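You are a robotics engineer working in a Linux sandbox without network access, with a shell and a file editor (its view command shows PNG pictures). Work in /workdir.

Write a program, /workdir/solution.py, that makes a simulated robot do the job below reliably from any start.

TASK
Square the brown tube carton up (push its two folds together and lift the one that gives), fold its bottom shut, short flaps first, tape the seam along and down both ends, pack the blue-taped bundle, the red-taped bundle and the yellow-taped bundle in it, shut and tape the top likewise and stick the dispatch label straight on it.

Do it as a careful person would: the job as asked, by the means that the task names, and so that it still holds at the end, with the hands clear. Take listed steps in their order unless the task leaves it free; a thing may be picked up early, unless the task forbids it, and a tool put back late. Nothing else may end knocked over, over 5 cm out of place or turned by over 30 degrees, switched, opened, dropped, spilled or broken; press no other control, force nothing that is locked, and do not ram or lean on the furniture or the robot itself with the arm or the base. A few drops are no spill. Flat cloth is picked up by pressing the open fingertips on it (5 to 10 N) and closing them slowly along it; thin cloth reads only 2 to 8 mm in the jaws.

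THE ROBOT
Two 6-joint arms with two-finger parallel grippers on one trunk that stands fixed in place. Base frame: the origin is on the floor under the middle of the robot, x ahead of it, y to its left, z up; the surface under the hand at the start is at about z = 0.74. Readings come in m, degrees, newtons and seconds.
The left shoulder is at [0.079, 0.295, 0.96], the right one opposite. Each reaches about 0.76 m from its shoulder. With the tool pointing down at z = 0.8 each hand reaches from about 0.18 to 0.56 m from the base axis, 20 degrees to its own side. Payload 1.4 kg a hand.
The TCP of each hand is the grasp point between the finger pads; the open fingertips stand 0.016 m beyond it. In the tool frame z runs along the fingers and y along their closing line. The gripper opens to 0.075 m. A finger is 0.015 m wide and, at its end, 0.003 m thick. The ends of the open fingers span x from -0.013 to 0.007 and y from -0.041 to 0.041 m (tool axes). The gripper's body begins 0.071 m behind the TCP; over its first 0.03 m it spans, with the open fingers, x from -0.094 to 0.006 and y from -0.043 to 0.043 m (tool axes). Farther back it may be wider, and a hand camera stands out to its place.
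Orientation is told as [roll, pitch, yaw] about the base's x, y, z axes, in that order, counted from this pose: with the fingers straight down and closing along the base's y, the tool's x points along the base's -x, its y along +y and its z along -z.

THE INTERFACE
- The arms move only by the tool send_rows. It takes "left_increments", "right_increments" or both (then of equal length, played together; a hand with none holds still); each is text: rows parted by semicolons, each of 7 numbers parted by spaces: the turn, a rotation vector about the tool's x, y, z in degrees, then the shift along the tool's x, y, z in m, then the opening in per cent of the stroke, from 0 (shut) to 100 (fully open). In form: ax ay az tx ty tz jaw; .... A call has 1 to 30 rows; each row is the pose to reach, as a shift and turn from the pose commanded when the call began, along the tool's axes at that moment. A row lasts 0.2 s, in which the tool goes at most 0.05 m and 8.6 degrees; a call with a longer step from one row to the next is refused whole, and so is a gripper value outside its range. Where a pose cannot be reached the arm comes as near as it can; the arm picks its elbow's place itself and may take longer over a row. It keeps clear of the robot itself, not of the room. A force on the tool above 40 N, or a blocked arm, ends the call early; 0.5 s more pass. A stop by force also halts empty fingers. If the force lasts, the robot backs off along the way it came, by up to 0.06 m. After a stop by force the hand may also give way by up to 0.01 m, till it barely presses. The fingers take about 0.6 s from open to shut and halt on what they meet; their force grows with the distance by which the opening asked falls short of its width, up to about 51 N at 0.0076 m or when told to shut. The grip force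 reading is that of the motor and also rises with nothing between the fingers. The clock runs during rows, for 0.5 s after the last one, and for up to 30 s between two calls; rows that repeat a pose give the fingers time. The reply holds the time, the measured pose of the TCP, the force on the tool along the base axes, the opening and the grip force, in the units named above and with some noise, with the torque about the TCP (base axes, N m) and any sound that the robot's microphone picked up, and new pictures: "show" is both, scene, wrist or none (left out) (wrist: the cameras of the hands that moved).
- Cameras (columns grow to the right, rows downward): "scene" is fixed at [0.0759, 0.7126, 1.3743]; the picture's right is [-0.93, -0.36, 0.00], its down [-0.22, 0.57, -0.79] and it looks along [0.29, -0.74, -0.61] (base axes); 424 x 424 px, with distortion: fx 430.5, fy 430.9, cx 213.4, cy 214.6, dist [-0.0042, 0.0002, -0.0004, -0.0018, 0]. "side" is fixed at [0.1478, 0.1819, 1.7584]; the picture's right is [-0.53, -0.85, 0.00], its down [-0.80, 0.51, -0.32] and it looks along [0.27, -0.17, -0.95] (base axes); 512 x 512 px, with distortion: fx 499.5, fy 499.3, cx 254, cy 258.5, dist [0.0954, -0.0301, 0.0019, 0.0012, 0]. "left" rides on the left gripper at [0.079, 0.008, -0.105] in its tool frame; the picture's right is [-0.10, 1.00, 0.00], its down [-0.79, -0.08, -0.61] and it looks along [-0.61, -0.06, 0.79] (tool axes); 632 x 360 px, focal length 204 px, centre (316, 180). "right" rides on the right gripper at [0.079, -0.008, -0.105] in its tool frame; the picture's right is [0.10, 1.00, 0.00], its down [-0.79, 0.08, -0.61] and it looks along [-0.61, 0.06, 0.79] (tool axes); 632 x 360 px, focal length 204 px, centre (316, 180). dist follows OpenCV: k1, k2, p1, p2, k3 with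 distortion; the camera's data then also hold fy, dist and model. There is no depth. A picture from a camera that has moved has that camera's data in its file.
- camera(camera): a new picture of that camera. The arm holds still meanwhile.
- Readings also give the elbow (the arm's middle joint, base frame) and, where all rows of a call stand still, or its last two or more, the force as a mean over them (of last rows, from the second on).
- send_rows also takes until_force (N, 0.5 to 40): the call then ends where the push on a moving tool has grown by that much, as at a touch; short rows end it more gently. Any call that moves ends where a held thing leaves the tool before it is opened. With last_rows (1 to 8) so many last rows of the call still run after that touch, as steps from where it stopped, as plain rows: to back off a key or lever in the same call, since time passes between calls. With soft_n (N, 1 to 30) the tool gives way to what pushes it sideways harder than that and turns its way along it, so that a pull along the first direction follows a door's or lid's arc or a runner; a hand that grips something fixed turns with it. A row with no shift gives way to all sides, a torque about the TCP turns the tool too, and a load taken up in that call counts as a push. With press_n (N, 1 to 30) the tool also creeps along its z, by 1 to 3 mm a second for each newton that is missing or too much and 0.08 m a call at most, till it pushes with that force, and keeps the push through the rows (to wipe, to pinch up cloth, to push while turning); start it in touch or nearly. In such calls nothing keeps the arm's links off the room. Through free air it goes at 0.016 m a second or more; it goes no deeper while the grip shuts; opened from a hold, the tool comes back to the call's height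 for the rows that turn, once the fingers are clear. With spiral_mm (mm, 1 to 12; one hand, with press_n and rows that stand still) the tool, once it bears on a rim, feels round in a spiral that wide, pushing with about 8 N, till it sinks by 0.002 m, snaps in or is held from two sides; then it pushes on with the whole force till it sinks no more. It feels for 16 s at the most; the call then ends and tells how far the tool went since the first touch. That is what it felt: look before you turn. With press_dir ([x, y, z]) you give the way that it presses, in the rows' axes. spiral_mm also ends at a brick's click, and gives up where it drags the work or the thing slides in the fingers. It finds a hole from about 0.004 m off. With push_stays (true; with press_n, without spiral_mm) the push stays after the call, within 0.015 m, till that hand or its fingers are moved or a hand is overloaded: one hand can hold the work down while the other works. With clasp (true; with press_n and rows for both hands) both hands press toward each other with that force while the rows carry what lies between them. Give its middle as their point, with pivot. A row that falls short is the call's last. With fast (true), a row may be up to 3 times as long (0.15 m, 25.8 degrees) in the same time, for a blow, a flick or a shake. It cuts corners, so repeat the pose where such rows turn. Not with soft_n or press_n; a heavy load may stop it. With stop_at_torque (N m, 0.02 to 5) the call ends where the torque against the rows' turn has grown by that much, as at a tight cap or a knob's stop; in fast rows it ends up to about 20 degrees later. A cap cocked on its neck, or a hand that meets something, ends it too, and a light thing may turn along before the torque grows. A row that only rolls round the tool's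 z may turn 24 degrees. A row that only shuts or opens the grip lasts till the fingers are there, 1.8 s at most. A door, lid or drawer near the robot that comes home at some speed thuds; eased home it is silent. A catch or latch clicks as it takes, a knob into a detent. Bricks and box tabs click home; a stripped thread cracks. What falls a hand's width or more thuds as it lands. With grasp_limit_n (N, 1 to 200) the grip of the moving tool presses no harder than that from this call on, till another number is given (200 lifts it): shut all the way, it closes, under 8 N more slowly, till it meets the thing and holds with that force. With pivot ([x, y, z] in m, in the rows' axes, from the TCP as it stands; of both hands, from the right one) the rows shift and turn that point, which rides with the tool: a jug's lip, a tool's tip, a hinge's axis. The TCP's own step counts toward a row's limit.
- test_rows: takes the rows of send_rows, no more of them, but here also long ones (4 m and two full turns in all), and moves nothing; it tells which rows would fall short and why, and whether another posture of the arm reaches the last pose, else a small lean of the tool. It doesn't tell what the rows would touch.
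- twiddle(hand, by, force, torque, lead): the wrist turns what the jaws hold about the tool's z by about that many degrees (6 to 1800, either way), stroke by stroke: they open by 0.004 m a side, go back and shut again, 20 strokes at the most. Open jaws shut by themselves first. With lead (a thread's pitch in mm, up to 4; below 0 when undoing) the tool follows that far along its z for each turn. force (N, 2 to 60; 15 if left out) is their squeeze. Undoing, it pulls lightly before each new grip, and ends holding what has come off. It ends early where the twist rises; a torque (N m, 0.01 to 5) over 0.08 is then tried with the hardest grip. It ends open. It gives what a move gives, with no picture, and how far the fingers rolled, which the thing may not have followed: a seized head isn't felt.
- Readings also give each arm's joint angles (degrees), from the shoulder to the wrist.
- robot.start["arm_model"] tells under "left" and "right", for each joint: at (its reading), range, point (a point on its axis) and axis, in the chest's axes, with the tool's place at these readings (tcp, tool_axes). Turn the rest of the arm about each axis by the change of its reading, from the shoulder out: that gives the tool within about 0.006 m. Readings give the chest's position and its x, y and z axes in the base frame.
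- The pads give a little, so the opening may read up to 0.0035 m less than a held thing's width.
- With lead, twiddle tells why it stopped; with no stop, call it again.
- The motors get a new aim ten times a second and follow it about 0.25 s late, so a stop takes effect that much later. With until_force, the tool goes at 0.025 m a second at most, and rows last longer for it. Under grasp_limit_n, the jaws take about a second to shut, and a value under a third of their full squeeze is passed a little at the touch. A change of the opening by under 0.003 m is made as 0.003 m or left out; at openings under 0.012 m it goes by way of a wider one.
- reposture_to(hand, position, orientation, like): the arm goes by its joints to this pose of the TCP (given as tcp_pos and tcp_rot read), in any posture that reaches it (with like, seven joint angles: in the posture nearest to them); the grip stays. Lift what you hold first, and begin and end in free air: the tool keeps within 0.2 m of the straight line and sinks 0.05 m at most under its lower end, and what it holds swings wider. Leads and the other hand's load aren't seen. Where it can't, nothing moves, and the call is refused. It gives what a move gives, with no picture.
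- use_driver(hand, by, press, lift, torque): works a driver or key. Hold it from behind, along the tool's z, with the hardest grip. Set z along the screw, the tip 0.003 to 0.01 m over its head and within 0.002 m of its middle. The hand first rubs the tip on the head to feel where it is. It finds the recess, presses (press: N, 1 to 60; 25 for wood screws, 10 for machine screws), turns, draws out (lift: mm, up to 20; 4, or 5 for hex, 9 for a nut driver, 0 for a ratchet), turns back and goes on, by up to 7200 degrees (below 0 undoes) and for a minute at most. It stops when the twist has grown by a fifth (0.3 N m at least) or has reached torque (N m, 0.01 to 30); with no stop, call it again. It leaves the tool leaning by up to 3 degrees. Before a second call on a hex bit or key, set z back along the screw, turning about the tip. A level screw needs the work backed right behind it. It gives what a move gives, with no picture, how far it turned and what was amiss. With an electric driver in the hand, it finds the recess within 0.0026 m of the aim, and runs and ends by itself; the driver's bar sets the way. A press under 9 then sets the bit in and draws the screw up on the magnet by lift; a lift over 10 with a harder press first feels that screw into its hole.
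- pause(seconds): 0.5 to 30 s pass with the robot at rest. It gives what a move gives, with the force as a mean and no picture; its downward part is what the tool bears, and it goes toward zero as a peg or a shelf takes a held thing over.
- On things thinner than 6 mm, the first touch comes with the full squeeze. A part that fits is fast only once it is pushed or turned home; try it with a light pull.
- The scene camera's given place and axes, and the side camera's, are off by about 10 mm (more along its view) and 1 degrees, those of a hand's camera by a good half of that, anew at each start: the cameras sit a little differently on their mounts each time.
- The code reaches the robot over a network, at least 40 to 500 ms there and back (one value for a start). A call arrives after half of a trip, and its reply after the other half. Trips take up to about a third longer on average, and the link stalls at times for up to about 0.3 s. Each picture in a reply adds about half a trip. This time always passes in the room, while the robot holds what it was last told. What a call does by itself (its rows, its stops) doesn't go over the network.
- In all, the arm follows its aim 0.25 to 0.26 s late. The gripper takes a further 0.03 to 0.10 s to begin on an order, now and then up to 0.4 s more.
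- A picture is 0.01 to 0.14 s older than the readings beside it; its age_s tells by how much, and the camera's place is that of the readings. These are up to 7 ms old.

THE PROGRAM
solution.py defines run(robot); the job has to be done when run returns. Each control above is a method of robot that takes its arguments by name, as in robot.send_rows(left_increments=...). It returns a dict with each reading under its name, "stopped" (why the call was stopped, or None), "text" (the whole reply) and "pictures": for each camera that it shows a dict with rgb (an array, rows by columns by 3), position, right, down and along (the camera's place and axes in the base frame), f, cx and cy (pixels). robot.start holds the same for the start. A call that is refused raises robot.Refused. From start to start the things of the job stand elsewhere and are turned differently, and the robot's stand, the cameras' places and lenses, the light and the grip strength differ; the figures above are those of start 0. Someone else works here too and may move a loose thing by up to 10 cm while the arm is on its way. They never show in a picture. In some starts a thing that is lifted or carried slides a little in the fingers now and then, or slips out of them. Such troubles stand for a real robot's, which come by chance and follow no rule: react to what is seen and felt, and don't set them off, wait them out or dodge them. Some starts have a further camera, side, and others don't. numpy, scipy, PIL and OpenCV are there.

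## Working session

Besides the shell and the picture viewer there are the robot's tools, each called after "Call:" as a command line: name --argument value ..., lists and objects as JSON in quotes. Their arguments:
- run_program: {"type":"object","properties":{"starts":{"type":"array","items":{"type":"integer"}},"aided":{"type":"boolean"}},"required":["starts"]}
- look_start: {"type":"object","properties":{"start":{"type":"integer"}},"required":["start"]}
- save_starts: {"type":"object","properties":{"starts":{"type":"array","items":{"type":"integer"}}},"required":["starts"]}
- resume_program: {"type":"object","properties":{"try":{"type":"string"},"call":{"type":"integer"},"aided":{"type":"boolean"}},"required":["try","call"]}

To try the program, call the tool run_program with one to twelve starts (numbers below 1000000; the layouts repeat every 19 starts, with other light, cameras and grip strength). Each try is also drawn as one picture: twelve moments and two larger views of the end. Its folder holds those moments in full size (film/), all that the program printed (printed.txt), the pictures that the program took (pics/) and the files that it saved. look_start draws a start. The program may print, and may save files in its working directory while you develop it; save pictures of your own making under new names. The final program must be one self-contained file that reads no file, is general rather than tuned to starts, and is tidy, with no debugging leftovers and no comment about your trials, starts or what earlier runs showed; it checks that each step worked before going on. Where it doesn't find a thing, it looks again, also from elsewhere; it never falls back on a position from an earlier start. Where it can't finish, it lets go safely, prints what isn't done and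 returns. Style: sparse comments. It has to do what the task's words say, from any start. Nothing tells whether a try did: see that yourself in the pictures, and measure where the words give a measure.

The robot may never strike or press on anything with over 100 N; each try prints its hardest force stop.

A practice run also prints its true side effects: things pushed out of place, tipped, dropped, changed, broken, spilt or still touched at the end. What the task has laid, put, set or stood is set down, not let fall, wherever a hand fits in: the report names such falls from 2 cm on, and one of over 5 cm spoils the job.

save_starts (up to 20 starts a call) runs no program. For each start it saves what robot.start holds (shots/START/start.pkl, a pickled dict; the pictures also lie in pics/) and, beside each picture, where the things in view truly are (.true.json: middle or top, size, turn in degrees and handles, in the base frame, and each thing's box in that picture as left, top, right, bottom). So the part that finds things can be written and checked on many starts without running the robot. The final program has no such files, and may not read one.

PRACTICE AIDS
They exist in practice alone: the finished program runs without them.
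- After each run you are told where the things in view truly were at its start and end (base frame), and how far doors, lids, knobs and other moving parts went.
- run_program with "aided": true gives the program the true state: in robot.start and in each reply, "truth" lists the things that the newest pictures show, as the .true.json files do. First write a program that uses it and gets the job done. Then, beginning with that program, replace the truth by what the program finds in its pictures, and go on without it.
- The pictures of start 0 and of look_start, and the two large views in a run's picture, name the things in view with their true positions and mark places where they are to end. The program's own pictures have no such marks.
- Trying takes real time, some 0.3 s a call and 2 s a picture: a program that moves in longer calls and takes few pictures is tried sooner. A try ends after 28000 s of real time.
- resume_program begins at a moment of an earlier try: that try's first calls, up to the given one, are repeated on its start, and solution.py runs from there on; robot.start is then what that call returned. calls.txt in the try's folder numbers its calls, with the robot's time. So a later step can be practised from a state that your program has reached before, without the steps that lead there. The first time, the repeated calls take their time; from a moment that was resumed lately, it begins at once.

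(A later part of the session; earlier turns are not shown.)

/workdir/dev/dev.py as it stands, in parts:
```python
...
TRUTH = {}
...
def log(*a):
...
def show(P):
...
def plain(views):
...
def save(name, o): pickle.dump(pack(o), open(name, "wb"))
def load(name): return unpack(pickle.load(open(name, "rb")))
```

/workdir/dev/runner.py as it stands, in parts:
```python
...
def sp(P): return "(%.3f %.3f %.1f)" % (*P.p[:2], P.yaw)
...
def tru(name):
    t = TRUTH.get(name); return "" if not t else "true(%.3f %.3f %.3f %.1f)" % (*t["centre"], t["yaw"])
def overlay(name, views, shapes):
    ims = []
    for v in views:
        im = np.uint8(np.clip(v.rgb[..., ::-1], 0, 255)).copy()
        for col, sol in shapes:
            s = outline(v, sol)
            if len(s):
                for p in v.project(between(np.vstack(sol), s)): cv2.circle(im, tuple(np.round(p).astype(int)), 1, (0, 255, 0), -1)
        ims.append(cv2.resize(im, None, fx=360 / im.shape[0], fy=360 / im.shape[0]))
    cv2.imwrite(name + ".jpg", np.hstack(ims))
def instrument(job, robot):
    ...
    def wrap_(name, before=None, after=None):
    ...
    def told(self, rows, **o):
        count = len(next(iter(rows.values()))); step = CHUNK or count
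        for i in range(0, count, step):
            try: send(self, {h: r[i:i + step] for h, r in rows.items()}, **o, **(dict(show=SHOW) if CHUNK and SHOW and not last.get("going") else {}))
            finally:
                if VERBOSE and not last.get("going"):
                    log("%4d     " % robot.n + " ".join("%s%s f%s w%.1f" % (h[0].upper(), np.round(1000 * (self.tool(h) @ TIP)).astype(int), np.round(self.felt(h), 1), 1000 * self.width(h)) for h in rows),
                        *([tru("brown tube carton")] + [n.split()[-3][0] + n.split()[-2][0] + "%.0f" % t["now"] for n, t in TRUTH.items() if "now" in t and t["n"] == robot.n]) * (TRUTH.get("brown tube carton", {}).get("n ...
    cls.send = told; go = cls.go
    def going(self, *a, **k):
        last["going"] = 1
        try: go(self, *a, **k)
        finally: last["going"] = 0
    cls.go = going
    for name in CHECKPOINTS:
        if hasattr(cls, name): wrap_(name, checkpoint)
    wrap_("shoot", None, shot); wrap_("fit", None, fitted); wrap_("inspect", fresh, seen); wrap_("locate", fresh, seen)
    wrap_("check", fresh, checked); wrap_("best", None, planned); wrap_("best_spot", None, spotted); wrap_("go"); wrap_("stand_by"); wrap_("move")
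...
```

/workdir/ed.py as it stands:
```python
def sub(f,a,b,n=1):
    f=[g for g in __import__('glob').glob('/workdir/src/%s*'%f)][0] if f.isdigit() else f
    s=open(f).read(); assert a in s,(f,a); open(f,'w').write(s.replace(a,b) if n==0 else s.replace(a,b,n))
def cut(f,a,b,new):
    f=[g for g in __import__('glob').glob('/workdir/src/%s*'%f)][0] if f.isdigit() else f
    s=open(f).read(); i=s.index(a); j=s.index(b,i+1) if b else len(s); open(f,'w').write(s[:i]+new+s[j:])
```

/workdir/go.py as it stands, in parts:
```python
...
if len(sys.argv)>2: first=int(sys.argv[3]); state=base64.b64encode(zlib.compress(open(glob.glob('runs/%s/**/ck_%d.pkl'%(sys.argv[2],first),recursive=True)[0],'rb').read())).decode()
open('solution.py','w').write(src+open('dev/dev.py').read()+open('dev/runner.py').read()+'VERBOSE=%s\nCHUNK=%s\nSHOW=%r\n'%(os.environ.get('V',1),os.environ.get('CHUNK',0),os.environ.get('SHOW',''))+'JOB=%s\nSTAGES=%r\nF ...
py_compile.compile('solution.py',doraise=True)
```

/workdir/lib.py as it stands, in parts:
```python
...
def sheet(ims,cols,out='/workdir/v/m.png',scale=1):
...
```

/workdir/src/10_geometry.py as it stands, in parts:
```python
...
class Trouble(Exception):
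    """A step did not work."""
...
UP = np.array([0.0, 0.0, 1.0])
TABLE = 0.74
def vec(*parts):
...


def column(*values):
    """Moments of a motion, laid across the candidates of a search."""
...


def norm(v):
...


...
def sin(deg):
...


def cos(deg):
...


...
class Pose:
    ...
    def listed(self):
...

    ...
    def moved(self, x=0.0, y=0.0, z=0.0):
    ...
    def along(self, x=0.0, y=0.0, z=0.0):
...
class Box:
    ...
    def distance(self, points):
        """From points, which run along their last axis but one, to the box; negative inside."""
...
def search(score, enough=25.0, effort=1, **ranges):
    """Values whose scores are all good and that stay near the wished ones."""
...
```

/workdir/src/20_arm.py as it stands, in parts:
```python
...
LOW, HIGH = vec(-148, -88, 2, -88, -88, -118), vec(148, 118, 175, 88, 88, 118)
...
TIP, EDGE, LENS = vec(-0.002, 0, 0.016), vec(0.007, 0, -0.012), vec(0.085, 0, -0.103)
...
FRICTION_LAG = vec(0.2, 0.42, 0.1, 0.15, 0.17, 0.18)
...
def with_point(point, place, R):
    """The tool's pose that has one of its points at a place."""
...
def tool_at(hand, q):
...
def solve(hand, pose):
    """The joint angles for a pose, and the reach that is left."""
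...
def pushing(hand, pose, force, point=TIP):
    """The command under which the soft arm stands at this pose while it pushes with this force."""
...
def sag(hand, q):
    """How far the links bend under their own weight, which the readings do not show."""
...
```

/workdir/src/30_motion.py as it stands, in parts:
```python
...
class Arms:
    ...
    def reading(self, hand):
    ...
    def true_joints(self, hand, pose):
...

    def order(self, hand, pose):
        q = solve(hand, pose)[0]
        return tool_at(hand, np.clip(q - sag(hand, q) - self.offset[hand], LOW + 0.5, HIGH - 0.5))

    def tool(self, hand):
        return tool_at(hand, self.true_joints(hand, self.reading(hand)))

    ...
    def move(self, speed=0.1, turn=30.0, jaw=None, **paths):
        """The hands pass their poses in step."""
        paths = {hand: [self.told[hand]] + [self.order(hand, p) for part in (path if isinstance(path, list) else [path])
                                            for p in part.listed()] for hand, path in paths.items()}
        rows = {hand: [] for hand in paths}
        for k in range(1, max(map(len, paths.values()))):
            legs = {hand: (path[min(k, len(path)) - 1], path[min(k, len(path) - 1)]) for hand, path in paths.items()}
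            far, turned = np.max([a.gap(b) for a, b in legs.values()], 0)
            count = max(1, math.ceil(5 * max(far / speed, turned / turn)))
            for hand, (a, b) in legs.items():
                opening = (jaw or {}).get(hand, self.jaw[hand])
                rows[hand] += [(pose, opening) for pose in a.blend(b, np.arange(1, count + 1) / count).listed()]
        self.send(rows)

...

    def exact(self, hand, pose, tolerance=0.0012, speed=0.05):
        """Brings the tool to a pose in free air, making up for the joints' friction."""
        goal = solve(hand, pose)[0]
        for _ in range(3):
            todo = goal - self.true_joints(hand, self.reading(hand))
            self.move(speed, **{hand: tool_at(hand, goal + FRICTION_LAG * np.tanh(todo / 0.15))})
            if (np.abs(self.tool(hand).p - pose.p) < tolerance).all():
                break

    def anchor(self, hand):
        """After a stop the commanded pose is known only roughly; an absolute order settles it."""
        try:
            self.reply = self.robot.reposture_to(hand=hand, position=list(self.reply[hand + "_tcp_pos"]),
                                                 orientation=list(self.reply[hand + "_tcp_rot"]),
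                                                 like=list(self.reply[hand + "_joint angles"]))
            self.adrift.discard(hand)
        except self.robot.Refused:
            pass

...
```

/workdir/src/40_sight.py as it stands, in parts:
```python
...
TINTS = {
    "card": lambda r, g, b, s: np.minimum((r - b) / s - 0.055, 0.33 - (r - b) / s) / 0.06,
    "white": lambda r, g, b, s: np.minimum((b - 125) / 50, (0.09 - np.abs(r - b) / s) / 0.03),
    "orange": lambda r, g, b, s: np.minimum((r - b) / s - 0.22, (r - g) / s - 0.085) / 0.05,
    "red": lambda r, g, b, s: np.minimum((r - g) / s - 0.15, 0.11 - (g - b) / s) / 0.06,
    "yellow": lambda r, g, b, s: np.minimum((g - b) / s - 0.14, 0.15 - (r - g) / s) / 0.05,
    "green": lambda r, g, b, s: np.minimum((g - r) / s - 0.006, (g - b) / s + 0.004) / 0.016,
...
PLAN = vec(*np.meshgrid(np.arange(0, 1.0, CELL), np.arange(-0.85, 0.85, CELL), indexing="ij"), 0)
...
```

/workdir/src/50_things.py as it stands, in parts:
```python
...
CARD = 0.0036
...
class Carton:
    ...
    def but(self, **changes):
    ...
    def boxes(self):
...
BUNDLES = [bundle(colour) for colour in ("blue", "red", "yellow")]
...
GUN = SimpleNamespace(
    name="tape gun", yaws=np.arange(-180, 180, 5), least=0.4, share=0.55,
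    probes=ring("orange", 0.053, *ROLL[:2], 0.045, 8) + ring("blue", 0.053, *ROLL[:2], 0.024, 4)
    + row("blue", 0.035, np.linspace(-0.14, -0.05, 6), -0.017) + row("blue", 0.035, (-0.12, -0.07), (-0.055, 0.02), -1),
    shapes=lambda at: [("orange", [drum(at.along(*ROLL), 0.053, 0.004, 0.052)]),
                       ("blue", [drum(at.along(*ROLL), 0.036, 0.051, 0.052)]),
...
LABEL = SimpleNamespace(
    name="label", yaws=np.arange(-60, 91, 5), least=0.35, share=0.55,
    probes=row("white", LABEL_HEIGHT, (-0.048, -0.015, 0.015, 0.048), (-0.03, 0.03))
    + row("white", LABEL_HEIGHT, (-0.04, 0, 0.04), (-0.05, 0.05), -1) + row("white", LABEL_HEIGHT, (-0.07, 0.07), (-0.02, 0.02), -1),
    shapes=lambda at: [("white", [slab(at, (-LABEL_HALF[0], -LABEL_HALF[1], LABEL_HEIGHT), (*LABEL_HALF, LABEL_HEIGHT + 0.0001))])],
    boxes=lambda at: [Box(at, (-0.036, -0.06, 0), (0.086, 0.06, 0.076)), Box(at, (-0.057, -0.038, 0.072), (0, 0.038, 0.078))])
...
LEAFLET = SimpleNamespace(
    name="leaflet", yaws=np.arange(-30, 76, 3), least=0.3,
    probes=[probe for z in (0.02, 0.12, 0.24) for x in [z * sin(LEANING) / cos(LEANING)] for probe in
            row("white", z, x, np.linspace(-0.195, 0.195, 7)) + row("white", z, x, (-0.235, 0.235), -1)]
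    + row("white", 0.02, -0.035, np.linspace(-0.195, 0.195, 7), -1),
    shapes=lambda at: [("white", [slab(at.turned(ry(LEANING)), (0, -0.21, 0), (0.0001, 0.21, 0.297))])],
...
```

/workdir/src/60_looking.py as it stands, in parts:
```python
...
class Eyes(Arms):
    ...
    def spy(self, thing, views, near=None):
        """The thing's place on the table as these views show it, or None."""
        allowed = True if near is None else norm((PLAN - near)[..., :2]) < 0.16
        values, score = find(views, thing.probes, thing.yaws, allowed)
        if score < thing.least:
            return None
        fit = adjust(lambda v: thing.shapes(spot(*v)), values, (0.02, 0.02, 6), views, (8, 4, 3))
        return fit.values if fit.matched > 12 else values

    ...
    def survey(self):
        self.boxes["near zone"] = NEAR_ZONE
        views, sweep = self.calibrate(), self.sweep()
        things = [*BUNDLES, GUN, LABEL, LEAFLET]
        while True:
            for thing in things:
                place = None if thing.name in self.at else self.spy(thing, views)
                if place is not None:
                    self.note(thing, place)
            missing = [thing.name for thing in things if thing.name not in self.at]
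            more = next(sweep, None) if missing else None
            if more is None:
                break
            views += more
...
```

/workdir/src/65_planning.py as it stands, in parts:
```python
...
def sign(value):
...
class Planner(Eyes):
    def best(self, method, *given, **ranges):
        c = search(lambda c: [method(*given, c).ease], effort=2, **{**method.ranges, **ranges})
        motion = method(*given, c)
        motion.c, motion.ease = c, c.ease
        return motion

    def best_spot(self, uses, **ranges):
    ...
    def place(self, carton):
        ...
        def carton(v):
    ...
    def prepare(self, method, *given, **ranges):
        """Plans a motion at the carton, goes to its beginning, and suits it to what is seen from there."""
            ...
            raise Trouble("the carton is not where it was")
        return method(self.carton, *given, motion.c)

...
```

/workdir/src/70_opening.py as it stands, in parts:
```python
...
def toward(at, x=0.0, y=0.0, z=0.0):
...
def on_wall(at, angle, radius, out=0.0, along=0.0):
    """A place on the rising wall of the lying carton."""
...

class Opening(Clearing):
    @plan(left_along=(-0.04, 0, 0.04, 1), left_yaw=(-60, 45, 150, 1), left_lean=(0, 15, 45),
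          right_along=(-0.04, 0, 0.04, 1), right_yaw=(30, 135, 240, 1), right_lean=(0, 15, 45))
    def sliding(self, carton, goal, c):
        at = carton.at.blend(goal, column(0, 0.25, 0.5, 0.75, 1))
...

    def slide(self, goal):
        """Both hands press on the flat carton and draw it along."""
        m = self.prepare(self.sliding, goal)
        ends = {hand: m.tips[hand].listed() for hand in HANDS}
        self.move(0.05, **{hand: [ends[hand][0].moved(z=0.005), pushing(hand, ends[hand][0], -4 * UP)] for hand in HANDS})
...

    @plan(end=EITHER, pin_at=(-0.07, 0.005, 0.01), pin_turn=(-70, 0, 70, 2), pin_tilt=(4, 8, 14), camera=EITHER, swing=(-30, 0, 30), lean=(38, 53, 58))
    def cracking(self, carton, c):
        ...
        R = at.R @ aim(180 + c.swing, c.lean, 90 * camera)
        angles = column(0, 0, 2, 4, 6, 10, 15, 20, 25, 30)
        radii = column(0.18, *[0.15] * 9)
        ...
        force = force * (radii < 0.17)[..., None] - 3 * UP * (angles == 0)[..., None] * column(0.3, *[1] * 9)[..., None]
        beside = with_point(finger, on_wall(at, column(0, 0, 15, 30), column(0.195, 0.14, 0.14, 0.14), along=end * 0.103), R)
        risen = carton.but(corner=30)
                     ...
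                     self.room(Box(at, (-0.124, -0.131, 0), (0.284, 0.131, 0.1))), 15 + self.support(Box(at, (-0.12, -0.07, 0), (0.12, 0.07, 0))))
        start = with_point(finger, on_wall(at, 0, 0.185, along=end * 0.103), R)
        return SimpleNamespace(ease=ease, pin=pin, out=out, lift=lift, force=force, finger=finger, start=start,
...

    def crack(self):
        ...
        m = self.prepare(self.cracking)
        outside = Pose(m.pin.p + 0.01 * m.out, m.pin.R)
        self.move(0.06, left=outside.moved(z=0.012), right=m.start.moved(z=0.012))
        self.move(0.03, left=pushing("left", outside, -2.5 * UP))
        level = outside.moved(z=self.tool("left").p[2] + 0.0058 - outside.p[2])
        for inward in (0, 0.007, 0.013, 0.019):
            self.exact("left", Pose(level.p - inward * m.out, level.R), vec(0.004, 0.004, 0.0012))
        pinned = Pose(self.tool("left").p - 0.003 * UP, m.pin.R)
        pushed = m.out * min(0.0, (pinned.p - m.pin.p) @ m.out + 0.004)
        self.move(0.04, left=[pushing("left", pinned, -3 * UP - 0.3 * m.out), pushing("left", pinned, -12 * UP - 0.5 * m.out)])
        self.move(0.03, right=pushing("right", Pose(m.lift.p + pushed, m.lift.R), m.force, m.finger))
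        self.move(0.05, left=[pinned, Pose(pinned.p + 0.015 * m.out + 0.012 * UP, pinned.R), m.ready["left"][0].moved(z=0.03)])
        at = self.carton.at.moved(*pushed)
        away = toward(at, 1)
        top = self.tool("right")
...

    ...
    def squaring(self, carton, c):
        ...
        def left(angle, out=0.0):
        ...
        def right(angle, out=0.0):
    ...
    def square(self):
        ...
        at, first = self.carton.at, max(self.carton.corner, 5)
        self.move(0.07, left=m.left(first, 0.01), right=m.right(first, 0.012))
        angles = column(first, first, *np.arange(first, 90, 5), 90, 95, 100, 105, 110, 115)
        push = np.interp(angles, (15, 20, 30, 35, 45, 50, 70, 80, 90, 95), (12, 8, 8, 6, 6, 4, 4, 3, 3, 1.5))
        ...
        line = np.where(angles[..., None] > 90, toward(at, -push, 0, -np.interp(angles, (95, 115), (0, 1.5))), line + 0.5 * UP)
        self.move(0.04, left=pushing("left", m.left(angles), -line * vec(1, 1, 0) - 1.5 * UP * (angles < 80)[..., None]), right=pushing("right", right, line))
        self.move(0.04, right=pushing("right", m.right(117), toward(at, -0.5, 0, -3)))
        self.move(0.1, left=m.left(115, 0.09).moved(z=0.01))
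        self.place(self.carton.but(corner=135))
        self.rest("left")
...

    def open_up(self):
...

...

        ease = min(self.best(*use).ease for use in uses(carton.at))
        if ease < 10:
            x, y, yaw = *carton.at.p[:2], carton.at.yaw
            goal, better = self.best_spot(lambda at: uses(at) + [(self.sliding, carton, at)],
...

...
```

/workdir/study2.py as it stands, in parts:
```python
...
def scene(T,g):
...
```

```bash
cd /workdir && cat > /tmp/e.py <<'EOF'
from ed import *
sub('30','''        paths = {hand: [self.told[hand]] + [self.order(hand, p) for part in (path if isinstance(path, list) else [path])
                                            for p in part.listed()] for hand, path in paths.items()}
''','''        paths = {hand: [self.told[hand], *self.orders(hand, path if isinstance(path, list) else [path])] for hand, path in paths.items()}
''')
cut('30','    def order(','    def tool(','''    def orders(self, hand, path):
        """What to command for a path; each joint is aimed a little beyond its goal, to make up for its friction."""
        before, lag = self.true_joints(hand, self.reading(hand)), 0.0
        for q in [solve(hand, pose)[0] for part in path for pose in part.listed()]:
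            before, lag = q, np.clip(lag + 6 * (q - before), -1, 1)
            yield tool_at(hand, np.clip(q + lag * FRICTION_LAG - sag(hand, q) - self.offset[hand], LOW + 0.5, HIGH - 0.5))

''')
cut('30','    def exact(','    def anchor(','''    def exact(self, tolerance=0.0012, speed=0.05, **poses):
        """Brings the tools closely to their poses in free air."""
        for _ in range(3):
            if poses:
                self.move(speed, **poses)
            poses = {hand: pose for hand, pose in poses.items() if (np.abs(self.tool(hand).p - pose.p) > tolerance).any()}

    def feel_table(self, **poses):
        """Presses fingertips lightly on the table. Gives for each hand how much higher than reckoned it meets it."""
        self.move(0.05, **{hand: [pose.moved(z=0.008), pushing(hand, pose, -3 * UP)] for hand, pose in poses.items()})
        errors = {hand: (self.tool(hand) @ TIP - pose @ TIP)[2] for hand, pose in poses.items()}
        return {hand: error if error > -0.007 else 0.0 for hand, error in errors.items()}

''')
cut('70','        outside = Pose(m.pin.p + 0.01','        self.move(0.05, left=[pinned,','''        outside = Pose(m.pin.p + 0.01 * m.out, m.pin.R)
        higher = self.feel_table(left=outside, right=m.start)
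        level, near = outside.moved(z=higher["left"] + 0.0058), vec(0.004, 0.004, 0.0012)
        self.exact(near, left=level, right=m.start.moved(z=higher["right"] + 0.0035))
        for inward in (0.007, 0.013, 0.019):
            self.exact(near, left=Pose(level.p - inward * m.out, level.R))
        pinned = Pose(self.tool("left").p - 0.003 * UP, m.pin.R)
        pushed = m.out * min(0.0, (pinned.p - m.pin.p) @ m.out + 0.004)
        self.move(0.04, left=[pushing("left", pinned, -3 * UP - 0.3 * m.out), pushing("left", pinned, -12 * UP - 0.5 * m.out)])
        for inward in (0.012, 0.024):
            self.exact(near, right=m.start.moved(*pushed + toward(self.carton.at, -inward, 0, higher["right"] + 0.0025)))
        self.move(0.03, right=pushing("right", m.lift.moved(*pushed + higher["right"] * UP), m.force, m.finger))
''')
cut('70','        angles = column(0, 0, 2, 4','        beside =','''        angles = column(1, 3, 6, 10, 15, 20, 25, 30)
        lift = with_point(finger, on_wall(at, angles, 0.148, along=end * 0.103) - 0.002 * UP, R)
        inward = np.minimum(angles, 4)
        force = toward(at, -inward * cos(angles) - 2 * sin(angles), 0, 2 * cos(angles) - inward * sin(angles))
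''')
sub('70','start = with_point(finger, on_wall(at, 0, 0.185, along=end * 0.103), R)','start = with_point(finger, at @ vec(0.295, end * 0.103, 0.001), R)')
sub('70','lean=(38, 53, 58))','lean=(36, 44, 54))')
sub('70','''        self.move(0.07, left=m.left(first, 0.01), right=m.right(first, 0.012))
''','''        self.exact(0.002, left=m.left(first, 0.006).moved(z=0.006), right=m.right(first, 0.008))
        self.move(0.05, left=pushing("left", m.left(first, 0.006), -6 * UP))
        at = at.along(-0.006)
        m = self.squaring(self.carton.but(at=at), m.c)
''')
sub('70','-line * vec(1, 1, 0) - 1.5 * UP * (angles < 80)[..., None])','-line * vec(0.8, 0.8, 0) - UP * np.interp(angles, (30, 80), (6, 2))[..., None])')
sub('70','''        self.place(self.carton.but(corner=135))''','''        self.place(self.carton.but(at=at, corner=135))''')
cut('70','        if ease < 10:','            x, y, yaw =','''        if ease < (3 if self.slid else 12):
''')
sub('70','''        m = self.prepare(self.sliding, goal)
''','''        m, self.slid = self.prepare(self.sliding, goal), True
''')
sub('70','''class Opening(Clearing):
''','''class Opening(Clearing):
    slid = False

''')
sub('dev/runner.py','''    wrap_("shoot", None, shot);''','''    def surveyed(name, a, r, t): log("  ".join("%s %s" % (n, sp(p)) for n, p in job.at.items()))
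    def keep(name, a, r, t): save("v_survey.pkl", plain(a[0]))
    wrap_("survey", None, surveyed); wrap_("map_table", None, keep); wrap_("shoot", None, shot);''')
EOF
python3 /tmp/e.py; python3 -c "
from lib import *
fs=sorted(_g.glob('runs/093_start10/pics/*left.png'));print(fs)
ims=[cv2.imread(f) for f in fs[-4:]]+[cv2.imread(f) for f in sorted(_g.glob('runs/093_start10/pics/*scene.png'))[-1:]]
t=[]
for im in ims:
    b,g,r=np.moveaxis(np.float32(im),-1,0); t.append(cv2.cvtColor(np.uint8(255*np.clip(TINTS['yellow'](r,g,b,r+g+b+30),0,1)),cv2.COLOR_GRAY2BGR))
sheet(ims[1:]+t[1:],4,scale=0.6)
"
```

```text
Traceback (most recent call last):
  File "<string>", line 3, in <module>
    fs=sorted(_g.glob('runs/093_start10/pics/*left.png'));print(fs)
              ^^
NameError: name '_g' is not defined
```

```bash
cd /workdir && python3 -c "
from lib import *
import glob
fs=sorted(glob.glob('runs/093_start10/pics/*left.png'));print([f[-12:] for f in fs])
ims=[cv2.imread(f) for f in fs[-3:]]+[cv2.imread(f) for f in sorted(glob.glob('runs/093_start10/pics/*scene.png'))[-1:]]
t=[]
for im in ims:
    b,g,r=np.moveaxis(np.float32(im),-1,0); t.append(cv2.cvtColor(np.uint8(255*np.clip(TINTS['yellow'](r,g,b,r+g+b+30),0,1)),cv2.COLOR_GRAY2BGR))
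sheet(ims+t,4,scale=0.6)
s=load('runs/093_start10/ck_72.pkl'); print(s['gain'],{k:show(v) for k,v in s['at'].items()})
"
```

```text
['000_left.png', '008_left.png', '010_left.png', '013_left.png', '017_left.png', '019_left.png', '021_left.png', '024_left.png', '026_left.png', '030_left.png', '062_left.png', '070_left.png', '078_left.png']
{'scene': array([1.099, 1.133, 1.153]), 'right': array([0.897, 0.907, 0.852]), 'left': array([0.856, 0.895, 0.907]), 'side': array([0.971, 1.03 , 1.043])} {'carton': '(0.3053 -0.1212 0.7400|-99.5)', 'blue bundle': '(0.1700 -0.4762 0.7400|-70.4)', 'red bundle': '(0.3663 0.1618 0.7400|0.1)', 'tape gun': '(0.3276 -0.4983 0.7400|4.1)', 'label': '(0.4963 -0.3216 0.7400|-8.4)', 'leaflet': '(0.4997 -0.0175 0.7400|-2.0)'}
```

View /workdir/v/m.png

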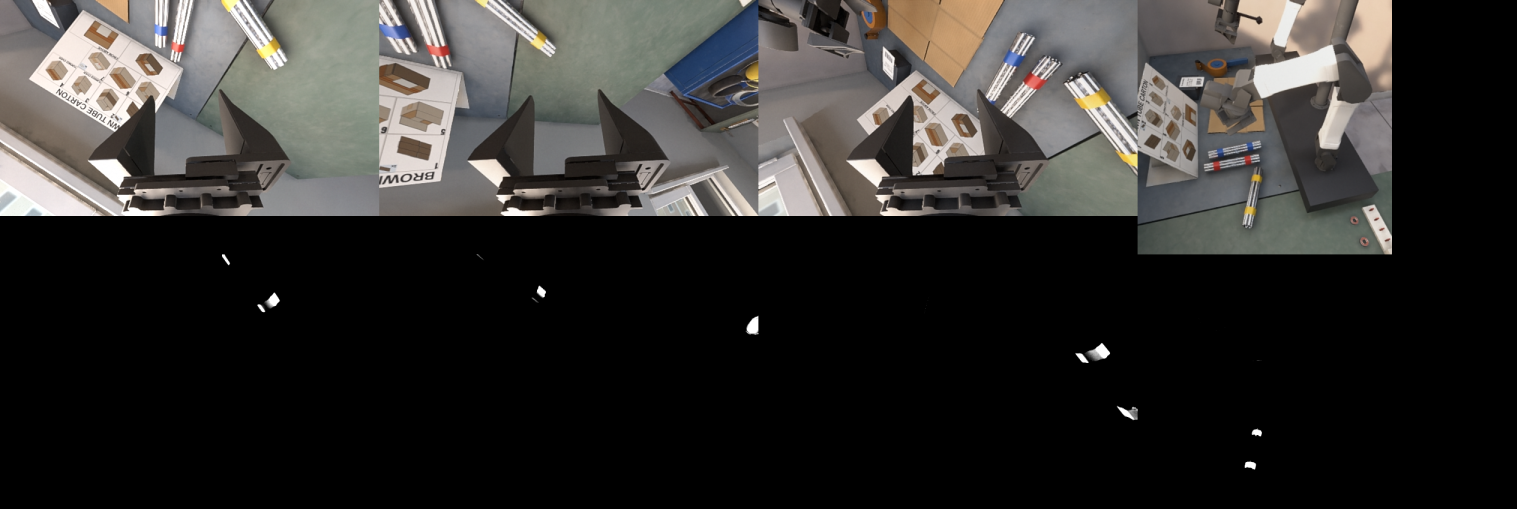

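```bash
cd /workdir && cat > /tmp/e.py <<'EOF'
from ed import *
sub('40','np.minimum((g - b) / s - 0.14, 0.15 - (r - g) / s) / 0.05','np.minimum((g - b - 1.3 * (r - g)) / s - 0.025, (r - b) / s - 0.065) / 0.03')
sub('40','np.minimum((r - g) / s - 0.15, 0.11 - (g - b) / s) / 0.06','np.minimum((r - g) / s - 0.1, (r - g - 2.5 * (g - b)) / s - 0.02) / 0.05')
sub('60','''        allowed = True if near is None else norm((PLAN - near)[..., :2]) < 0.16
''','''        allowed = True if near is None else norm((PLAN - near)[..., :2]) < 0.16
        for box in self.boxes.get(GUN.name, ()) if thing is not GUN else ():
            allowed = allowed & (box.distance(PLAN + UP * (TABLE + 0.02)) > 0.04)
''')
sub('60','things = [*BUNDLES, GUN, LABEL, LEAFLET]','things = [GUN, *BUNDLES, LABEL, LEAFLET]')
sub('dev/runner.py','''    wrap_("survey", None, surveyed); wrap_("map_table", None, keep);''','''    def spied(name, a, r, t): save("v_survey.pkl", plain(a[1])) if "footing" not in vars(job) and a[0] is LEAFLET or a[0].name not in job.at and r is None else 0
    wrap_("survey", None, surveyed); wrap_("map_table", None, keep); wrap_("spy", None, spied);''')
EOF
python3 /tmp/e.py; python3 go.py 'square_up' 093_start5 146
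```

```text
(no output)
```

Call:
resume_program --try "093_start5" --call 146 --aided true

```text
start 5: the program ran to its end; ended at 318 s after 36 calls; force stops 0; side effects: none; picture: runs/095_start5/film.png
truly, at the start (base frame, m): brown tube carton middle [0.46, -0.09, 0.742], turned -90.0 degrees; blue-taped bundle middle [0.435, 0.068, 0.758], turned 86.0 degrees; brown tube carton inside top [0.415, -0.09, 0.823], turned -90.0 degrees; red-taped bundle middle [0.426, 0.141, 0.758], turned -94.0 degrees; yellow-taped bundle middle [0.574, 0.281, 0.758], turned -51.0 degrees; dispatch label middle [0.685, -0.3, 0.815], turned -90.0 degrees; brown tube carton front bottom flap middle [0.369, -0.09, 0.742], turned to 0.0 degrees (shut 90.0, open 0.0); brown tube carton left bottom flap middle [0.373, -0.05, 0.748], turned to 0.0 degrees (shut 90.0, open 0.0); brown tube carton back bottom flap middle [0.369, -0.25, 0.751], turned to 0.0 degrees (shut 90.0, open 0.0); brown tube carton left wall middle [0.46, -0.05, 0.748], turned to 2.0 degrees (shut 90.0, open 0.0); brown tube carton back wall middle [0.46, -0.25, 0.751], turned to 178.0 degrees (shut 90.0, open 0.0); brown tube carton front top flap middle [0.551, -0.09, 0.742], turned to 0.0 degrees (shut 90.0, open 0.0); brown tube carton left top flap middle [0.547, -0.05, 0.748], turned to 0.0 degrees (shut 90.0, open 0.0); brown tube carton back top flap middle [0.551, -0.25, 0.751], turned to 0.0 degrees (shut 90.0, open 0.0); leaflet middle [0.0, 0.799, 0.873], turned 0.0 degrees
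truly, at the end (base frame, m): brown tube carton middle [0.467, 0.006, 0.742], turned -96.0 degrees; blue-taped bundle middle [0.296, 0.533, 0.758], turned 47.0 degrees; brown tube carton inside top [0.423, 0.011, 0.824], turned -96.0 degrees; red-taped bundle middle [0.363, 0.569, 0.758], turned 46.0 degrees; yellow-taped bundle middle [0.398, 0.655, 0.758], turned 46.0 degrees; dispatch label middle [0.685, -0.3, 0.815], turned -90.0 degrees; brown tube carton right wall middle [0.448, -0.193, 0.752], turned to 7.2 degrees (shut 90.0, open 0.0); brown tube carton left wall middle [0.471, 0.047, 0.756], turned to 7.2 degrees (shut 90.0, open 0.0); brown tube carton right bottom flap middle [0.361, -0.184, 0.753], turned to 1.2 degrees (shut 90.0, open 0.0); brown tube carton left bottom flap middle [0.384, 0.055, 0.756], turned to 0.3 degrees (shut 90.0, open 0.0); brown tube carton back wall middle [0.452, -0.152, 0.766], turned to 172.8 degrees (shut 90.0, open 0.0); brown tube carton left top flap middle [0.558, 0.038, 0.755], turned to -0.0 degrees (shut 90.0, open 0.0); brown tube carton back bottom flap middle [0.361, -0.143, 0.767], turned to -0.6 degrees (shut 90.0, open 0.0); brown tube carton front bottom flap middle [0.376, 0.015, 0.742], turned to -0.5 degrees (shut 90.0, open 0.0); brown tube carton back top flap middle [0.543, -0.161, 0.765], turned to 0.0 degrees (shut 90.0, open 0.0); brown tube carton front top flap middle [0.558, -0.003, 0.742], turned to 0.4 degrees (shut 90.0, open 0.0)
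truly, parts that move: brown tube carton front bottom flap turns from 90 (shut) to 0 (open) degrees: 0 at the start, -1.9 to 0.1 on the way, -0.5 at the end; brown tube carton left bottom flap turns from 90 (shut) to 0 (open) degrees: 0 at the start, 0 to 0.3 on the way, 0.3 at the end; brown tube carton back bottom flap turns from 90 (shut) to 0 (open) degrees: 0 at the start, -0.6 to 0 on the way, -0.6 at the end; brown tube carton left wall turns from 90 (shut) to 0 (open) degrees: 2 at the start, 2 to 32.1 on the way, 7.2 at the end; brown tube carton back wall turns from 90 (shut) to 0 (open) degrees: 178 at the start, 147.9 to 178 on the way, 172.8 at the end; brown tube carton front top flap turns from 90 (shut) to 0 (open) degrees: 0 at the start, 0 to 0.6 on the way, 0.4 at the end; brown tube carton left top flap turns from 90 (shut) to 0 (open) degrees: 0 at the start, 0 to 0 on the way, -0 at the end; brown tube carton back top flap turns from 90 (shut) to 0 (open) degrees: 0 at the start, 0 to 0 on the way, 0 at the end
                                                     ~~~~^^^^^^^^^^^^^^^^^^^^^^^^^^^^^^^^^^^^^^^^^^^^^^^
  File "<string>", line 1, in <module>
  File "solution.py", line 1512, in square_up
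    self.persist(lambda: self.carton.corner > 68, self.open_up, 12)
    ~~~~~~~~~~~~^^^^^^^^^^^^^^^^^^^^^^^^^^^^^^^^^^^^^^^^^^^^^^^^^^^
  File "solution.py", line 1268, in persist
    attempt()
    ~~~~~~~^^
  File "solution.py", line 1636, in g
    try: r = f(self, *a, **k)
             ~^^^^^^^^^^^^^^^
  File "solution.py", line 1496, in open_up
    return self.square()
           ~~~~~~~~~~~^^
  File "solution.py", line 1636, in g
    try: r = f(self, *a, **k)
             ~^^^^^^^^^^^^^^^
  File "solution.py", line 1474, in square
    m = self.squaring(self.carton.but(at=at), m.c)
                                              ^^^
AttributeError: 'types.SimpleNamespace' object has no attribute 'c'
```

```bash
cd /workdir && cat > lg <<'EOF'
#!/bin/bash
# lg [run] [grep-v pattern] : log of a run
d=${1:+runs/$1}; d=${d:-$(ls -dt runs/* | head -1)}; grep -v "${2:-^$}" $d/log.txt | cut -c1-${W:-200}
EOF
chmod +x lg; ./lg | head -70
```

```text
 146 == square_up
 146 OPEN_UP   t=263
 146   plan cracking 16 [end=-0.34 pin_at=-0.038 pin_turn=19.7 pin_tilt=8.96 camera=0.401 swing=-1.47 lean=43.6] 0.5s
 146   plan squaring 17 [left_tilt=3.17 left_camera=-0.535 right_tilt=10.9 right_camera=0.493 lean=16.5] 0.4s
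 146   plan grasping 58 [facing=0.607 lean=9.75 along=0.000191 bend=15] 0.1s
 146 CRACK   t=263
 146   plan cracking 16 [end=-0.34 pin_at=-0.038 pin_turn=19.7 pin_tilt=8.96 camera=0.401 swing=-1.47 lean=43.6] 0.5s
 148     R[ 390 -191 1015] f[-0.   0.5 -0.4] w30.0 true(0.462 -0.004 0.742 -93.0) bb-1 rb1 cb178 lb0 cr2 fb0 cl2 bt0 lt-0 ft0
 153   inspect True L(0.466 -0.009 -94.1) c2 f[ 4 -4  2  1] share [0.98] n 641 true(0.462 -0.004 0.742 -93.0)
 154     L[316  40 739] f[ 2.1 -0.5 -6.3] w0.0 R[ 343 -287  754] f[ 0.4  1.2 -4.3] w29.7 true(0.462 -0.004 0.742 -93.0) bb-1 rb1 cb178 lb0 cr2 fb0 cl2 bt0 rt-0 lt-0
 155     L[319  38 743] f[-0.2 -0.2  2. ] w0.0 R[ 342 -285  758] f[0.3 0.2 0.1] w30.0 true(0.462 -0.004 0.742 -93.0) bb-1 rb1 cb178 lb0 cr2 fb0 cl2 bt0 rt-0 lt-0
 156     L[321  36 745] f[-0.1 -0.   0.9] w0.0 true(0.462 -0.004 0.742 -93.0) bb-1 rb1 cb178 lb0 cr2 fb0 cl2 bt0 rt-0 lt-0
 157     L[326  38 743] f[-0.   0.1 -0.1] w0.0 true(0.462 -0.004 0.742 -93.0) bb-1 rb1 cb178 lb0 cr2 fb0 cl2 rt-0 lt-0 ft0
 158     L[326  37 743] f[-0.5 -0.1  1.5] w0.0 true(0.462 -0.004 0.742 -93.0) bb-1 rb1 cb178 lb0 cr2 fb0 cl2 rt-0 lt-0 ft0
 159     L[332  37 743] f[-0.3  0.2  0.3] w0.0 true(0.462 -0.004 0.742 -93.0) bb-1 rb1 cb178 lb0 cr2 fb0 cl2 rt-0 lt-0 ft0
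 160     L[332  35 744] f[-0.   0.  -0.1] w0.0 true(0.462 -0.004 0.742 -93.0) bb-1 rb1 cb178 lb0 cr2 fb0 cl2 rt-0 lt-0 ft0
 161     L[337  38 741] f[-0.1  0.   0.5] w0.0 true(0.465 -0.004 0.742 -95.0) bb-1 rb1 cb178 lb0 cr2 fb0 cl2 rt-0 lt-0 ft0
 162     L[337  36 743] f[-0.4 -0.2  2. ] w0.0 true(0.466 -0.004 0.742 -95.0) bb-1 rb1 cb177 lb0 cr3 fb0 cl3 rt-0 lt-0 ft0
 163     L[335  38 739] f[  0.9   0.1 -12.7] w0.0 true(0.466 -0.004 0.742 -95.0) bb-1 rb1 cb177 lb0 cr3 fb-0 cl3 rt-0 lt-0 ft0
 164     R[ 348 -274  755] f[ 0.1  0.6 -0. ] w30.0 true(0.466 -0.004 0.742 -95.0) bb-1 rb1 cb177 lb0 cr3 fb-0 cl3 bt0 rt-0 lt-0
 165     R[ 347 -274  757] f[0.4 0.2 0.1] w30.0 true(0.466 -0.004 0.742 -95.0) bb-1 rb1 cb177 lb0 cr3 fb-0 cl3 bt0 rt-0 lt-0
 166     R[ 348 -262  755] f[ 0.3  0.6 -0.2] w30.0 true(0.466 -0.004 0.742 -95.0) bb-1 rb1 cb177 lb0 cr3 fb-0 cl3 bt0 rt-0 lt-0
 167     R[ 349 -229  830] f[-0.2  0.5  1.4] w30.0 true(0.466 -0.004 0.743 -95.0) bb-1 rb2 cb148 lb0 cr32 fb-2 cl32 bt0 rt-0 lt-0
 168     L[320  39 804] f[-1.1 -0.3  2.1] w0.0 true(0.468 0.005 0.754 -95.0) bb-1 rb2 cb162 lb0 cr18 fb-1 cl18 bt0 rt-0 lt-0
 169     R[ 345 -286  801] f[-0.3 -0.9  1. ] w30.0 true(0.467 0.006 0.742 -96.0) bb-1 rb1 cb173 lb0 cr7 fb-0 cl7 bt0 rt-0 lt-0
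 173   inspect True L(0.471 0.002 -96.1) c7 f[ 3 -2  2  2] share [0.97] n 627 true(0.467 0.006 0.742 -96.0)
 173 OPEN_UP   t=303
 173   plan squaring 17 [left_tilt=3.58 left_camera=-0.611 right_tilt=14.1 right_camera=0.804 lean=16.9] 0.4s
 173 SQUARE   t=303
 173   plan squaring 17 [left_tilt=3.58 left_camera=-0.611 right_tilt=14.1 right_camera=0.804 lean=16.9] 0.4s
 175     R[ 344 -286  802] f[ 0.  -0.5  0.4] w0.0 true(0.467 0.006 0.742 -96.0) bb-1 rb1 cb173 lb0 cr7 fb-0 cl7 rt-0 lt-0 ft0
 180   inspect True L(0.468 0.003 -95.8) c7 f[3 0 2 2] share [0.91] n 449 true(0.467 0.006 0.742 -96.0)
 181     L[481 132 749] f[-0.1 -0.7 -1.5] w0.0 R[ 437 -287  751] f[ 0.2  0.4 -1.1] w0.0 true(0.467 0.006 0.742 -96.0) bb-1 rb1 cb173 lb0 cr7 fb-0 cl7 bt0 lt-0 ft0
 182     L[477 137 736] f[ 0.4 -1.4 -6.3] w0.0 true(0.467 0.006 0.742 -96.0) bb-1 rb1 cb173 lb0 cr7 fb-0 cl7 bt0 lt-0 ft0
 182 END t=318 cpu=3
```

```bash
cd /workdir && cat > /tmp/e.py <<'EOF'
from ed import *
sub('65','''        c = search(lambda c: [method(*given, c).ease], effort=2, **{**method.ranges, **ranges})
        motion = method(*given, c)
        motion.c, motion.ease = c, c.ease
        return motion
''','''        return self.suited(method, *given, search(lambda c: [method(*given, c).ease], effort=2, **{**method.ranges, **ranges}))

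    def suited(self, method, *given):
        motion = method(*given)
        motion.c, motion.ease = given[-1], np.min(motion.ease)
        return motion
''')
sub('65','return method(self.carton, *given, motion.c)','return self.suited(method, self.carton, *given, motion.c)')
sub('70','higher["left"] + 0.0058','higher["left"] + self.pin_height')
sub('70','    slid = False\n','    slid, pin_height = False, 0.0078\n')
cut('70','        self.move(0.04, left=[pushing("left", pinned, -3 * UP','        for inward in (0.012','''        self.move(0.04, left=pushing("left", pinned.moved(z=-0.002), -3 * UP - 0.3 * m.out))
        rim = self.tool("left").p[2] - outside.p[2] - higher["left"]
        if not 0.0015 < rim < 0.006:
            self.pin_height += 0.0012 * np.sign(CARD - rim)
            self.move(0.05, left=[pinned, m.ready["left"][0]])
            raise Trouble("the fingertip has missed the flap's rim")
        self.move(0.05, left=pushing("left", pinned, -11 * UP - 0.5 * m.out))
''')
sub('dev/runner.py','np.round(1000 * (self.tool(h) @ TIP)).astype(int)','"[%.0f %.0f %.1f]" % tuple(1000 * (self.tool(h) @ TIP))')
sub('dev/runner.py','''*([tru("brown tube carton")] + [n.split()[-3][0] + n.split()[-2][0] + "%.0f" % t["now"] for n, t in TRUTH.items() if "now" in t and t["n"] == robot.n]) * (TRUTH.get("brown tube carton", {}).get("n") == robot.n))''','changes())')
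sub('dev/runner.py','def overlay(','''BEFORE = {}
def changes():
    out = []
    for n, t in sorted(TRUTH.items()):
        if "now" in t and "back wall" not in n and "right wall" not in n: k, v = "".join(w[0] for w in n.split()[3:5]), np.array([t["now"]]); lim = 1.5
        elif "yaw" in t and "inside" not in n and "leaflet" not in n: k, v = n.split()[-1][:3] if "bundle" not in n else n[0], np.array([*np.multiply(t["centre"], 1000), 2 * t["yaw"]]); lim = 2
        else: continue
        if k not in BEFORE or np.abs(BEFORE[k] - v).max() > lim:
            BEFORE[k] = v; out.append(k + ("%.0f" % v[0] if len(v) == 1 else "(%.0f %.0f %.0f %.0f)" % (*v[:3], v[3] / 2)))
    return " ".join(out)
def overlay(''')
EOF
python3 /tmp/e.py; python3 go.py 'square_up' 093_start5 146
```

```text
(no output)
```

Call:
resume_program --try "093_start5" --call 146 --aided true

```text
start 5: the program ran to its end; ended at 498 s after 195 calls; force stops 0; side effects: none; picture: runs/096_start5/film.png
truly, at the start (base frame, m): brown tube carton middle [0.46, -0.09, 0.742], turned -90.0 degrees; blue-taped bundle middle [0.435, 0.068, 0.758], turned 86.0 degrees; brown tube carton inside top [0.415, -0.09, 0.823], turned -90.0 degrees; red-taped bundle middle [0.426, 0.141, 0.758], turned -94.0 degrees; yellow-taped bundle middle [0.574, 0.281, 0.758], turned -51.0 degrees; dispatch label middle [0.685, -0.3, 0.815], turned -90.0 degrees; brown tube carton front bottom flap middle [0.369, -0.09, 0.742], turned to 0.0 degrees (shut 90.0, open 0.0); brown tube carton left bottom flap middle [0.373, -0.05, 0.748], turned to 0.0 degrees (shut 90.0, open 0.0); brown tube carton back bottom flap middle [0.369, -0.25, 0.751], turned to 0.0 degrees (shut 90.0, open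 0.0); brown tube carton left wall middle [0.46, -0.05, 0.748], turned to 2.0 degrees (shut 90.0, open 0.0); brown tube carton back wall middle [0.46, -0.25, 0.751], turned to 178.0 degrees (shut 90.0, open 0.0); brown tube carton front top flap middle [0.551, -0.09, 0.742], turned to 0.0 degrees (shut 90.0, open 0.0); brown tube carton left top flap middle [0.547, -0.05, 0.748], turned to 0.0 degrees (shut 90.0, open 0.0); brown tube carton back top flap middle [0.551, -0.25, 0.751], turned to 0.0 degrees (shut 90.0, open 0.0); leaflet middle [0.0, 0.799, 0.873], turned 0.0 degrees
truly, at the end (base frame, m): brown tube carton middle [0.525, 0.132, 0.742], turned -109.0 degrees; blue-taped bundle middle [0.296, 0.533, 0.758], turned 47.0 degrees; red-taped bundle middle [0.363, 0.569, 0.758], turned 46.0 degrees; yellow-taped bundle middle [0.398, 0.655, 0.758], turned 46.0 degrees; dispatch label middle [0.685, -0.3, 0.815], turned -90.0 degrees; brown tube carton back bottom flap middle [0.409, 0.073, 0.876], turned to -0.6 degrees (shut 90.0, open 0.0); brown tube carton back wall middle [0.495, 0.043, 0.875], turned to 125.9 degrees (shut 90.0, open 0.0); brown tube carton right bottom flap middle [0.389, 0.001, 0.808], turned to 1.1 degrees (shut 90.0, open 0.0); brown tube carton right wall middle [0.471, -0.028, 0.807], turned to 54.1 degrees (shut 90.0, open 0.0); brown tube carton back top flap middle [0.582, 0.014, 0.875], turned to 0.0 degrees (shut 90.0, open 0.0); brown tube carton left bottom flap middle [0.467, 0.23, 0.809], turned to 0.5 degrees (shut 90.0, open 0.0); brown tube carton right top flap middle [0.554, -0.056, 0.807], turned to -0.0 degrees (shut 90.0, open 0.0); brown tube carton left wall middle [0.549, 0.203, 0.81], turned to 54.1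 degrees (shut 90.0, open 0.0); brown tube carton front bottom flap middle [0.439, 0.161, 0.742], turned to 0.0 degrees (shut 90.0, open 0.0); brown tube carton left top flap middle [0.632, 0.175, 0.81], turned to -0.0 degrees (shut 90.0, open 0.0); brown tube carton front top flap middle [0.612, 0.103, 0.742], turned to 0.4 degrees (shut 90.0, open 0.0)
truly, parts that move: brown tube carton front bottom flap turns from 90 (shut) to 0 (open) degrees: 0 at the start, -1.1 to 0.1 on the way, 0 at the end; brown tube carton left bottom flap turns from 90 (shut) to 0 (open) degrees: 0 at the start, 0 to 1.4 on the way, 0.5 at the end; brown tube carton back bottom flap turns from 90 (shut) to 0 (open) degrees: 0 at the start, -0.6 to 0 on the way, -0.6 at the end; brown tube carton left wall turns from 90 (shut) to 0 (open) degrees: 2 at the start, 2 to 115.9 on the way, 54.1 at the end; brown tube carton back wall turns from 90 (shut) to 0 (open) degrees: 178 at the start, 64.1 to 178 on the way, 125.9 at the end; brown tube carton front top flap turns from 90 (shut) to 0 (open) degrees: 0 at the start, 0 to 0.4 on the way, 0.4 at the end; brown tube carton left top flap turns from 90 (shut) to 0 (open) degrees: 0 at the start, 0 to 0 on the way, -0 at the end; brown tube carton back top flap turns from 90 (shut) to 0 (open) degrees: 0 at the start, 0 to 0 on the way, 0 at the end
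TROUBLE square_up there is no room for the arms
```

```bash
cd /workdir && ./lg "" "plan " | head -70
```

```text
 146 == square_up
 146 OPEN_UP   t=263
 146 CRACK   t=263
 148     R[390 -191 1014.4] f[-0.1  0.4 -0.2] w30.0 gun(493 -498 769 5) b(296 533 758 47) car(462 -4 742 -93) bb-1 bt0 fb0 ft0 lb0 lt-0 lw2 lab(685 -300 815 -90) fee(711 -300 777 -90) r(363 569 758 46
 153   inspect True L(0.466 -0.009 -94.1) c2 f[ 3 -4  2  1] share [0.97] n 638 true(0.462 -0.004 0.742 -93.0)
 154     L[317 39 738.5] f[ 1.8 -0.3 -5.7] w0.0 R[342 -286 753.9] f[ 0.7  1.  -4.2] w29.7 rb1 rt-0
 155     L[319 37 745.1] f[-0.3 -0.   1.9] w0.0 R[341 -286 758.0] f[ 0.6 -0.   0.2] w30.0 
 156     L[320 37 746.1] f[-0.  -0.1  0.8] w0.0 
 157     L[327 37 745.1] f[-0.   0.2 -0.1] w0.0 
 158     L[333 38 744.4] f[-0.4  0.2  0.6] w0.0 
 159     L[332 36 745.5] f[-0.6 -0.2  1.3] w0.0 
 160     L[336 38 743.6] f[ 0.3 -0.1 -0.2] w0.0 
 161     L[337 35 746.1] f[ 0.4 -0.2  0.5] w0.0 car(466 -5 742 -95)
 162     L[334 37 739.5] f[ 1.2 -0.1 -3.9] w0.0 
 163     L[317 36 774.3] f[-0.4  0.3  1.2] w0.0 
 163  TROUBLE in crack: the fingertip has missed the flap's rim
 163 WITHDRAW   t=288
 166     R[338 -321 819.2] f[-0.3 -1.4  1.3] w30.0 
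 172   locate None L(0.469 -0.008 -95.3) c3 f[ 6 -2 -1  6] share [0.99] n 763 true(0.466 -0.005 0.742 -95.0)
 172 OPEN_UP   t=296
 172 CRACK   t=296
 178   inspect True L(0.472 -0.010 -95.6) c2 f[ 2 -2  0  3] share [0.9] n 594 true(0.466 -0.005 0.742 -95.0)
 179     L[324 46 738.1] f[ 1.8 -0.2 -5.9] w0.0 R[343 -284 753.8] f[ 0.3  1.6 -5. ] w29.7 
 180     L[328 44 745.8] f[-0.5  0.   1.9] w0.0 R[342 -282 757.4] f[0. 0. 0.] w30.0 
 181     L[328 43 747.1] f[-0.2 -0.1  0.8] w0.0 
 182     L[334 44 745.9] f[ 0.3 -0.  -1. ] w0.0 
 183     L[336 42 747.9] f[ 0.3 -0.2 -0.2] w0.0 
 184     L[341 44 745.6] f[ 0.3 -0.1 -0.9] w0.0 
 185     L[341 43 746.5] f[-0.4 -0.2  1.2] w0.0 
 186     L[345 45 746.0] f[ 0.  -0.  -0.5] w0.0 car(471 -4 742 -97)
 187     L[343 47 739.2] f[ 1.4 -0.2 -4.9] w0.0 
 188     L[325 43 774.0] f[-1.   0.6  2.5] w0.0 
 188  TROUBLE in crack: the fingertip has missed the flap's rim
 188 WITHDRAW   t=316
 191     R[338 -319 817.4] f[ 0.1 -0.3 -0.1] w30.0 
 197   locate None L(0.474 -0.007 -97.3) c3 f[ 4 -2 -1  7] share [0.99] n 765 true(0.472 -0.004 0.742 -97.0)
 197 OPEN_UP   t=324
 197 CRACK   t=324
 203   inspect True L(0.477 -0.009 -97.8) c2 f[ 4 -2  0  5] share [0.89] n 613 true(0.472 -0.004 0.742 -97.0)
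 204     L[332 54 737.7] f[ 1.6 -0.2 -5.4] w0.0 R[337 -278 753.6] f[ 0.4  1.  -4. ] w29.7 
 205     L[336 50 747.8] f[-0.3  0.1  1.5] w0.0 R[337 -276 756.6] f[-0.  -0.9  1.2] w30.0 
 206     L[342 50 746.1] f[ 0.1  0.3 -0.5] w0.0 
 207     L[342 51 746.8] f[-0.1 -0.1  0.7] w0.0 
 208     L[350 49 747.9] f[ 0.5  0.1 -1.6] w0.0 
 209     L[355 50 747.2] f[ 0.4 -0.1 -1.3] w0.0 car(474 -5 742 -98)
 210     L[354 50 745.7] f[ 2.5 -0.4 -8.1] w0.0 
 211     L[336 51 774.5] f[-0.4 -0.1  0.9] w0.0 
 211  TROUBLE in crack: the fingertip has missed the flap's rim
 211 WITHDRAW   t=342
 214     R[331 -313 819.4] f[ 0.2 -0.4 -0.2] w30.0 
 220   locate None L(0.477 -0.008 -98.1) c2 f[ 7 -2 -2  7] share [1.0] n 773 true(0.474 -0.005 0.742 -98.0)
 220 OPEN_UP   t=351
 220 CRACK   t=351
 226   inspect True L(0.480 -0.009 -98.5) c1 f[ 6 -2 -1  6] share [0.9] n 614 true(0.474 -0.005 0.742 -98.0)
 227     L[336 57 737.7] f[ 1.4 -0.  -4.9] w0.0 R[335 -277 753.4] f[ 0.4  2.2 -5.4] w29.7 
 228     L[339 55 747.3] f[-0.1  0.1  1.2] w0.0 R[335 -275 756.6] f[-0.  -0.4  0.9] w30.0 
 229     L[347 56 746.7] f[ 0.4  0.1 -0.8] w0.0 
 230     L[352 55 744.8] f[ 0.1 -0.1 -0.6] w0.0 
 231     L[353 54 745.9] f[-0.4 -0.3  1.3] w0.0 
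 232     L[358 54 746.3] f[ 0.   0.1 -0.5] w0.0 car(477 -5 742 -99)
 233     L[358 54 745.6] f[ 2.3 -0.3 -7.7] w0.0 
 234     L[339 55 774.1] f[-0.5  0.1  1.4] w0.0 
 234  TROUBLE in crack: the fingertip has missed the flap's rim
 234 WITHDRAW   t=369
 237     R[330 -311 818.3] f[-0.  -0.6  0.2] w30.0 
 243   locate None L(0.480 -0.008 -99.3) c2 f[10 -2 -2  7] share [0.99] n 763 true(0.477 -0.005 0.742 -99.0)
 243 OPEN_UP   t=377
 243 CRACK   t=377
 249   inspect True L(0.483 -0.009 -99.7) c1 f[ 9 -3 -1  6] share [0.89] n 611 true(0.477 -0.005 0.742 -99.0)
 250     L[341 61 737.8] f[ 1.3 -0.1 -4.8] w0.0 R[333 -273 753.2] f[ 0.7  1.8 -5.1] w29.7 
```

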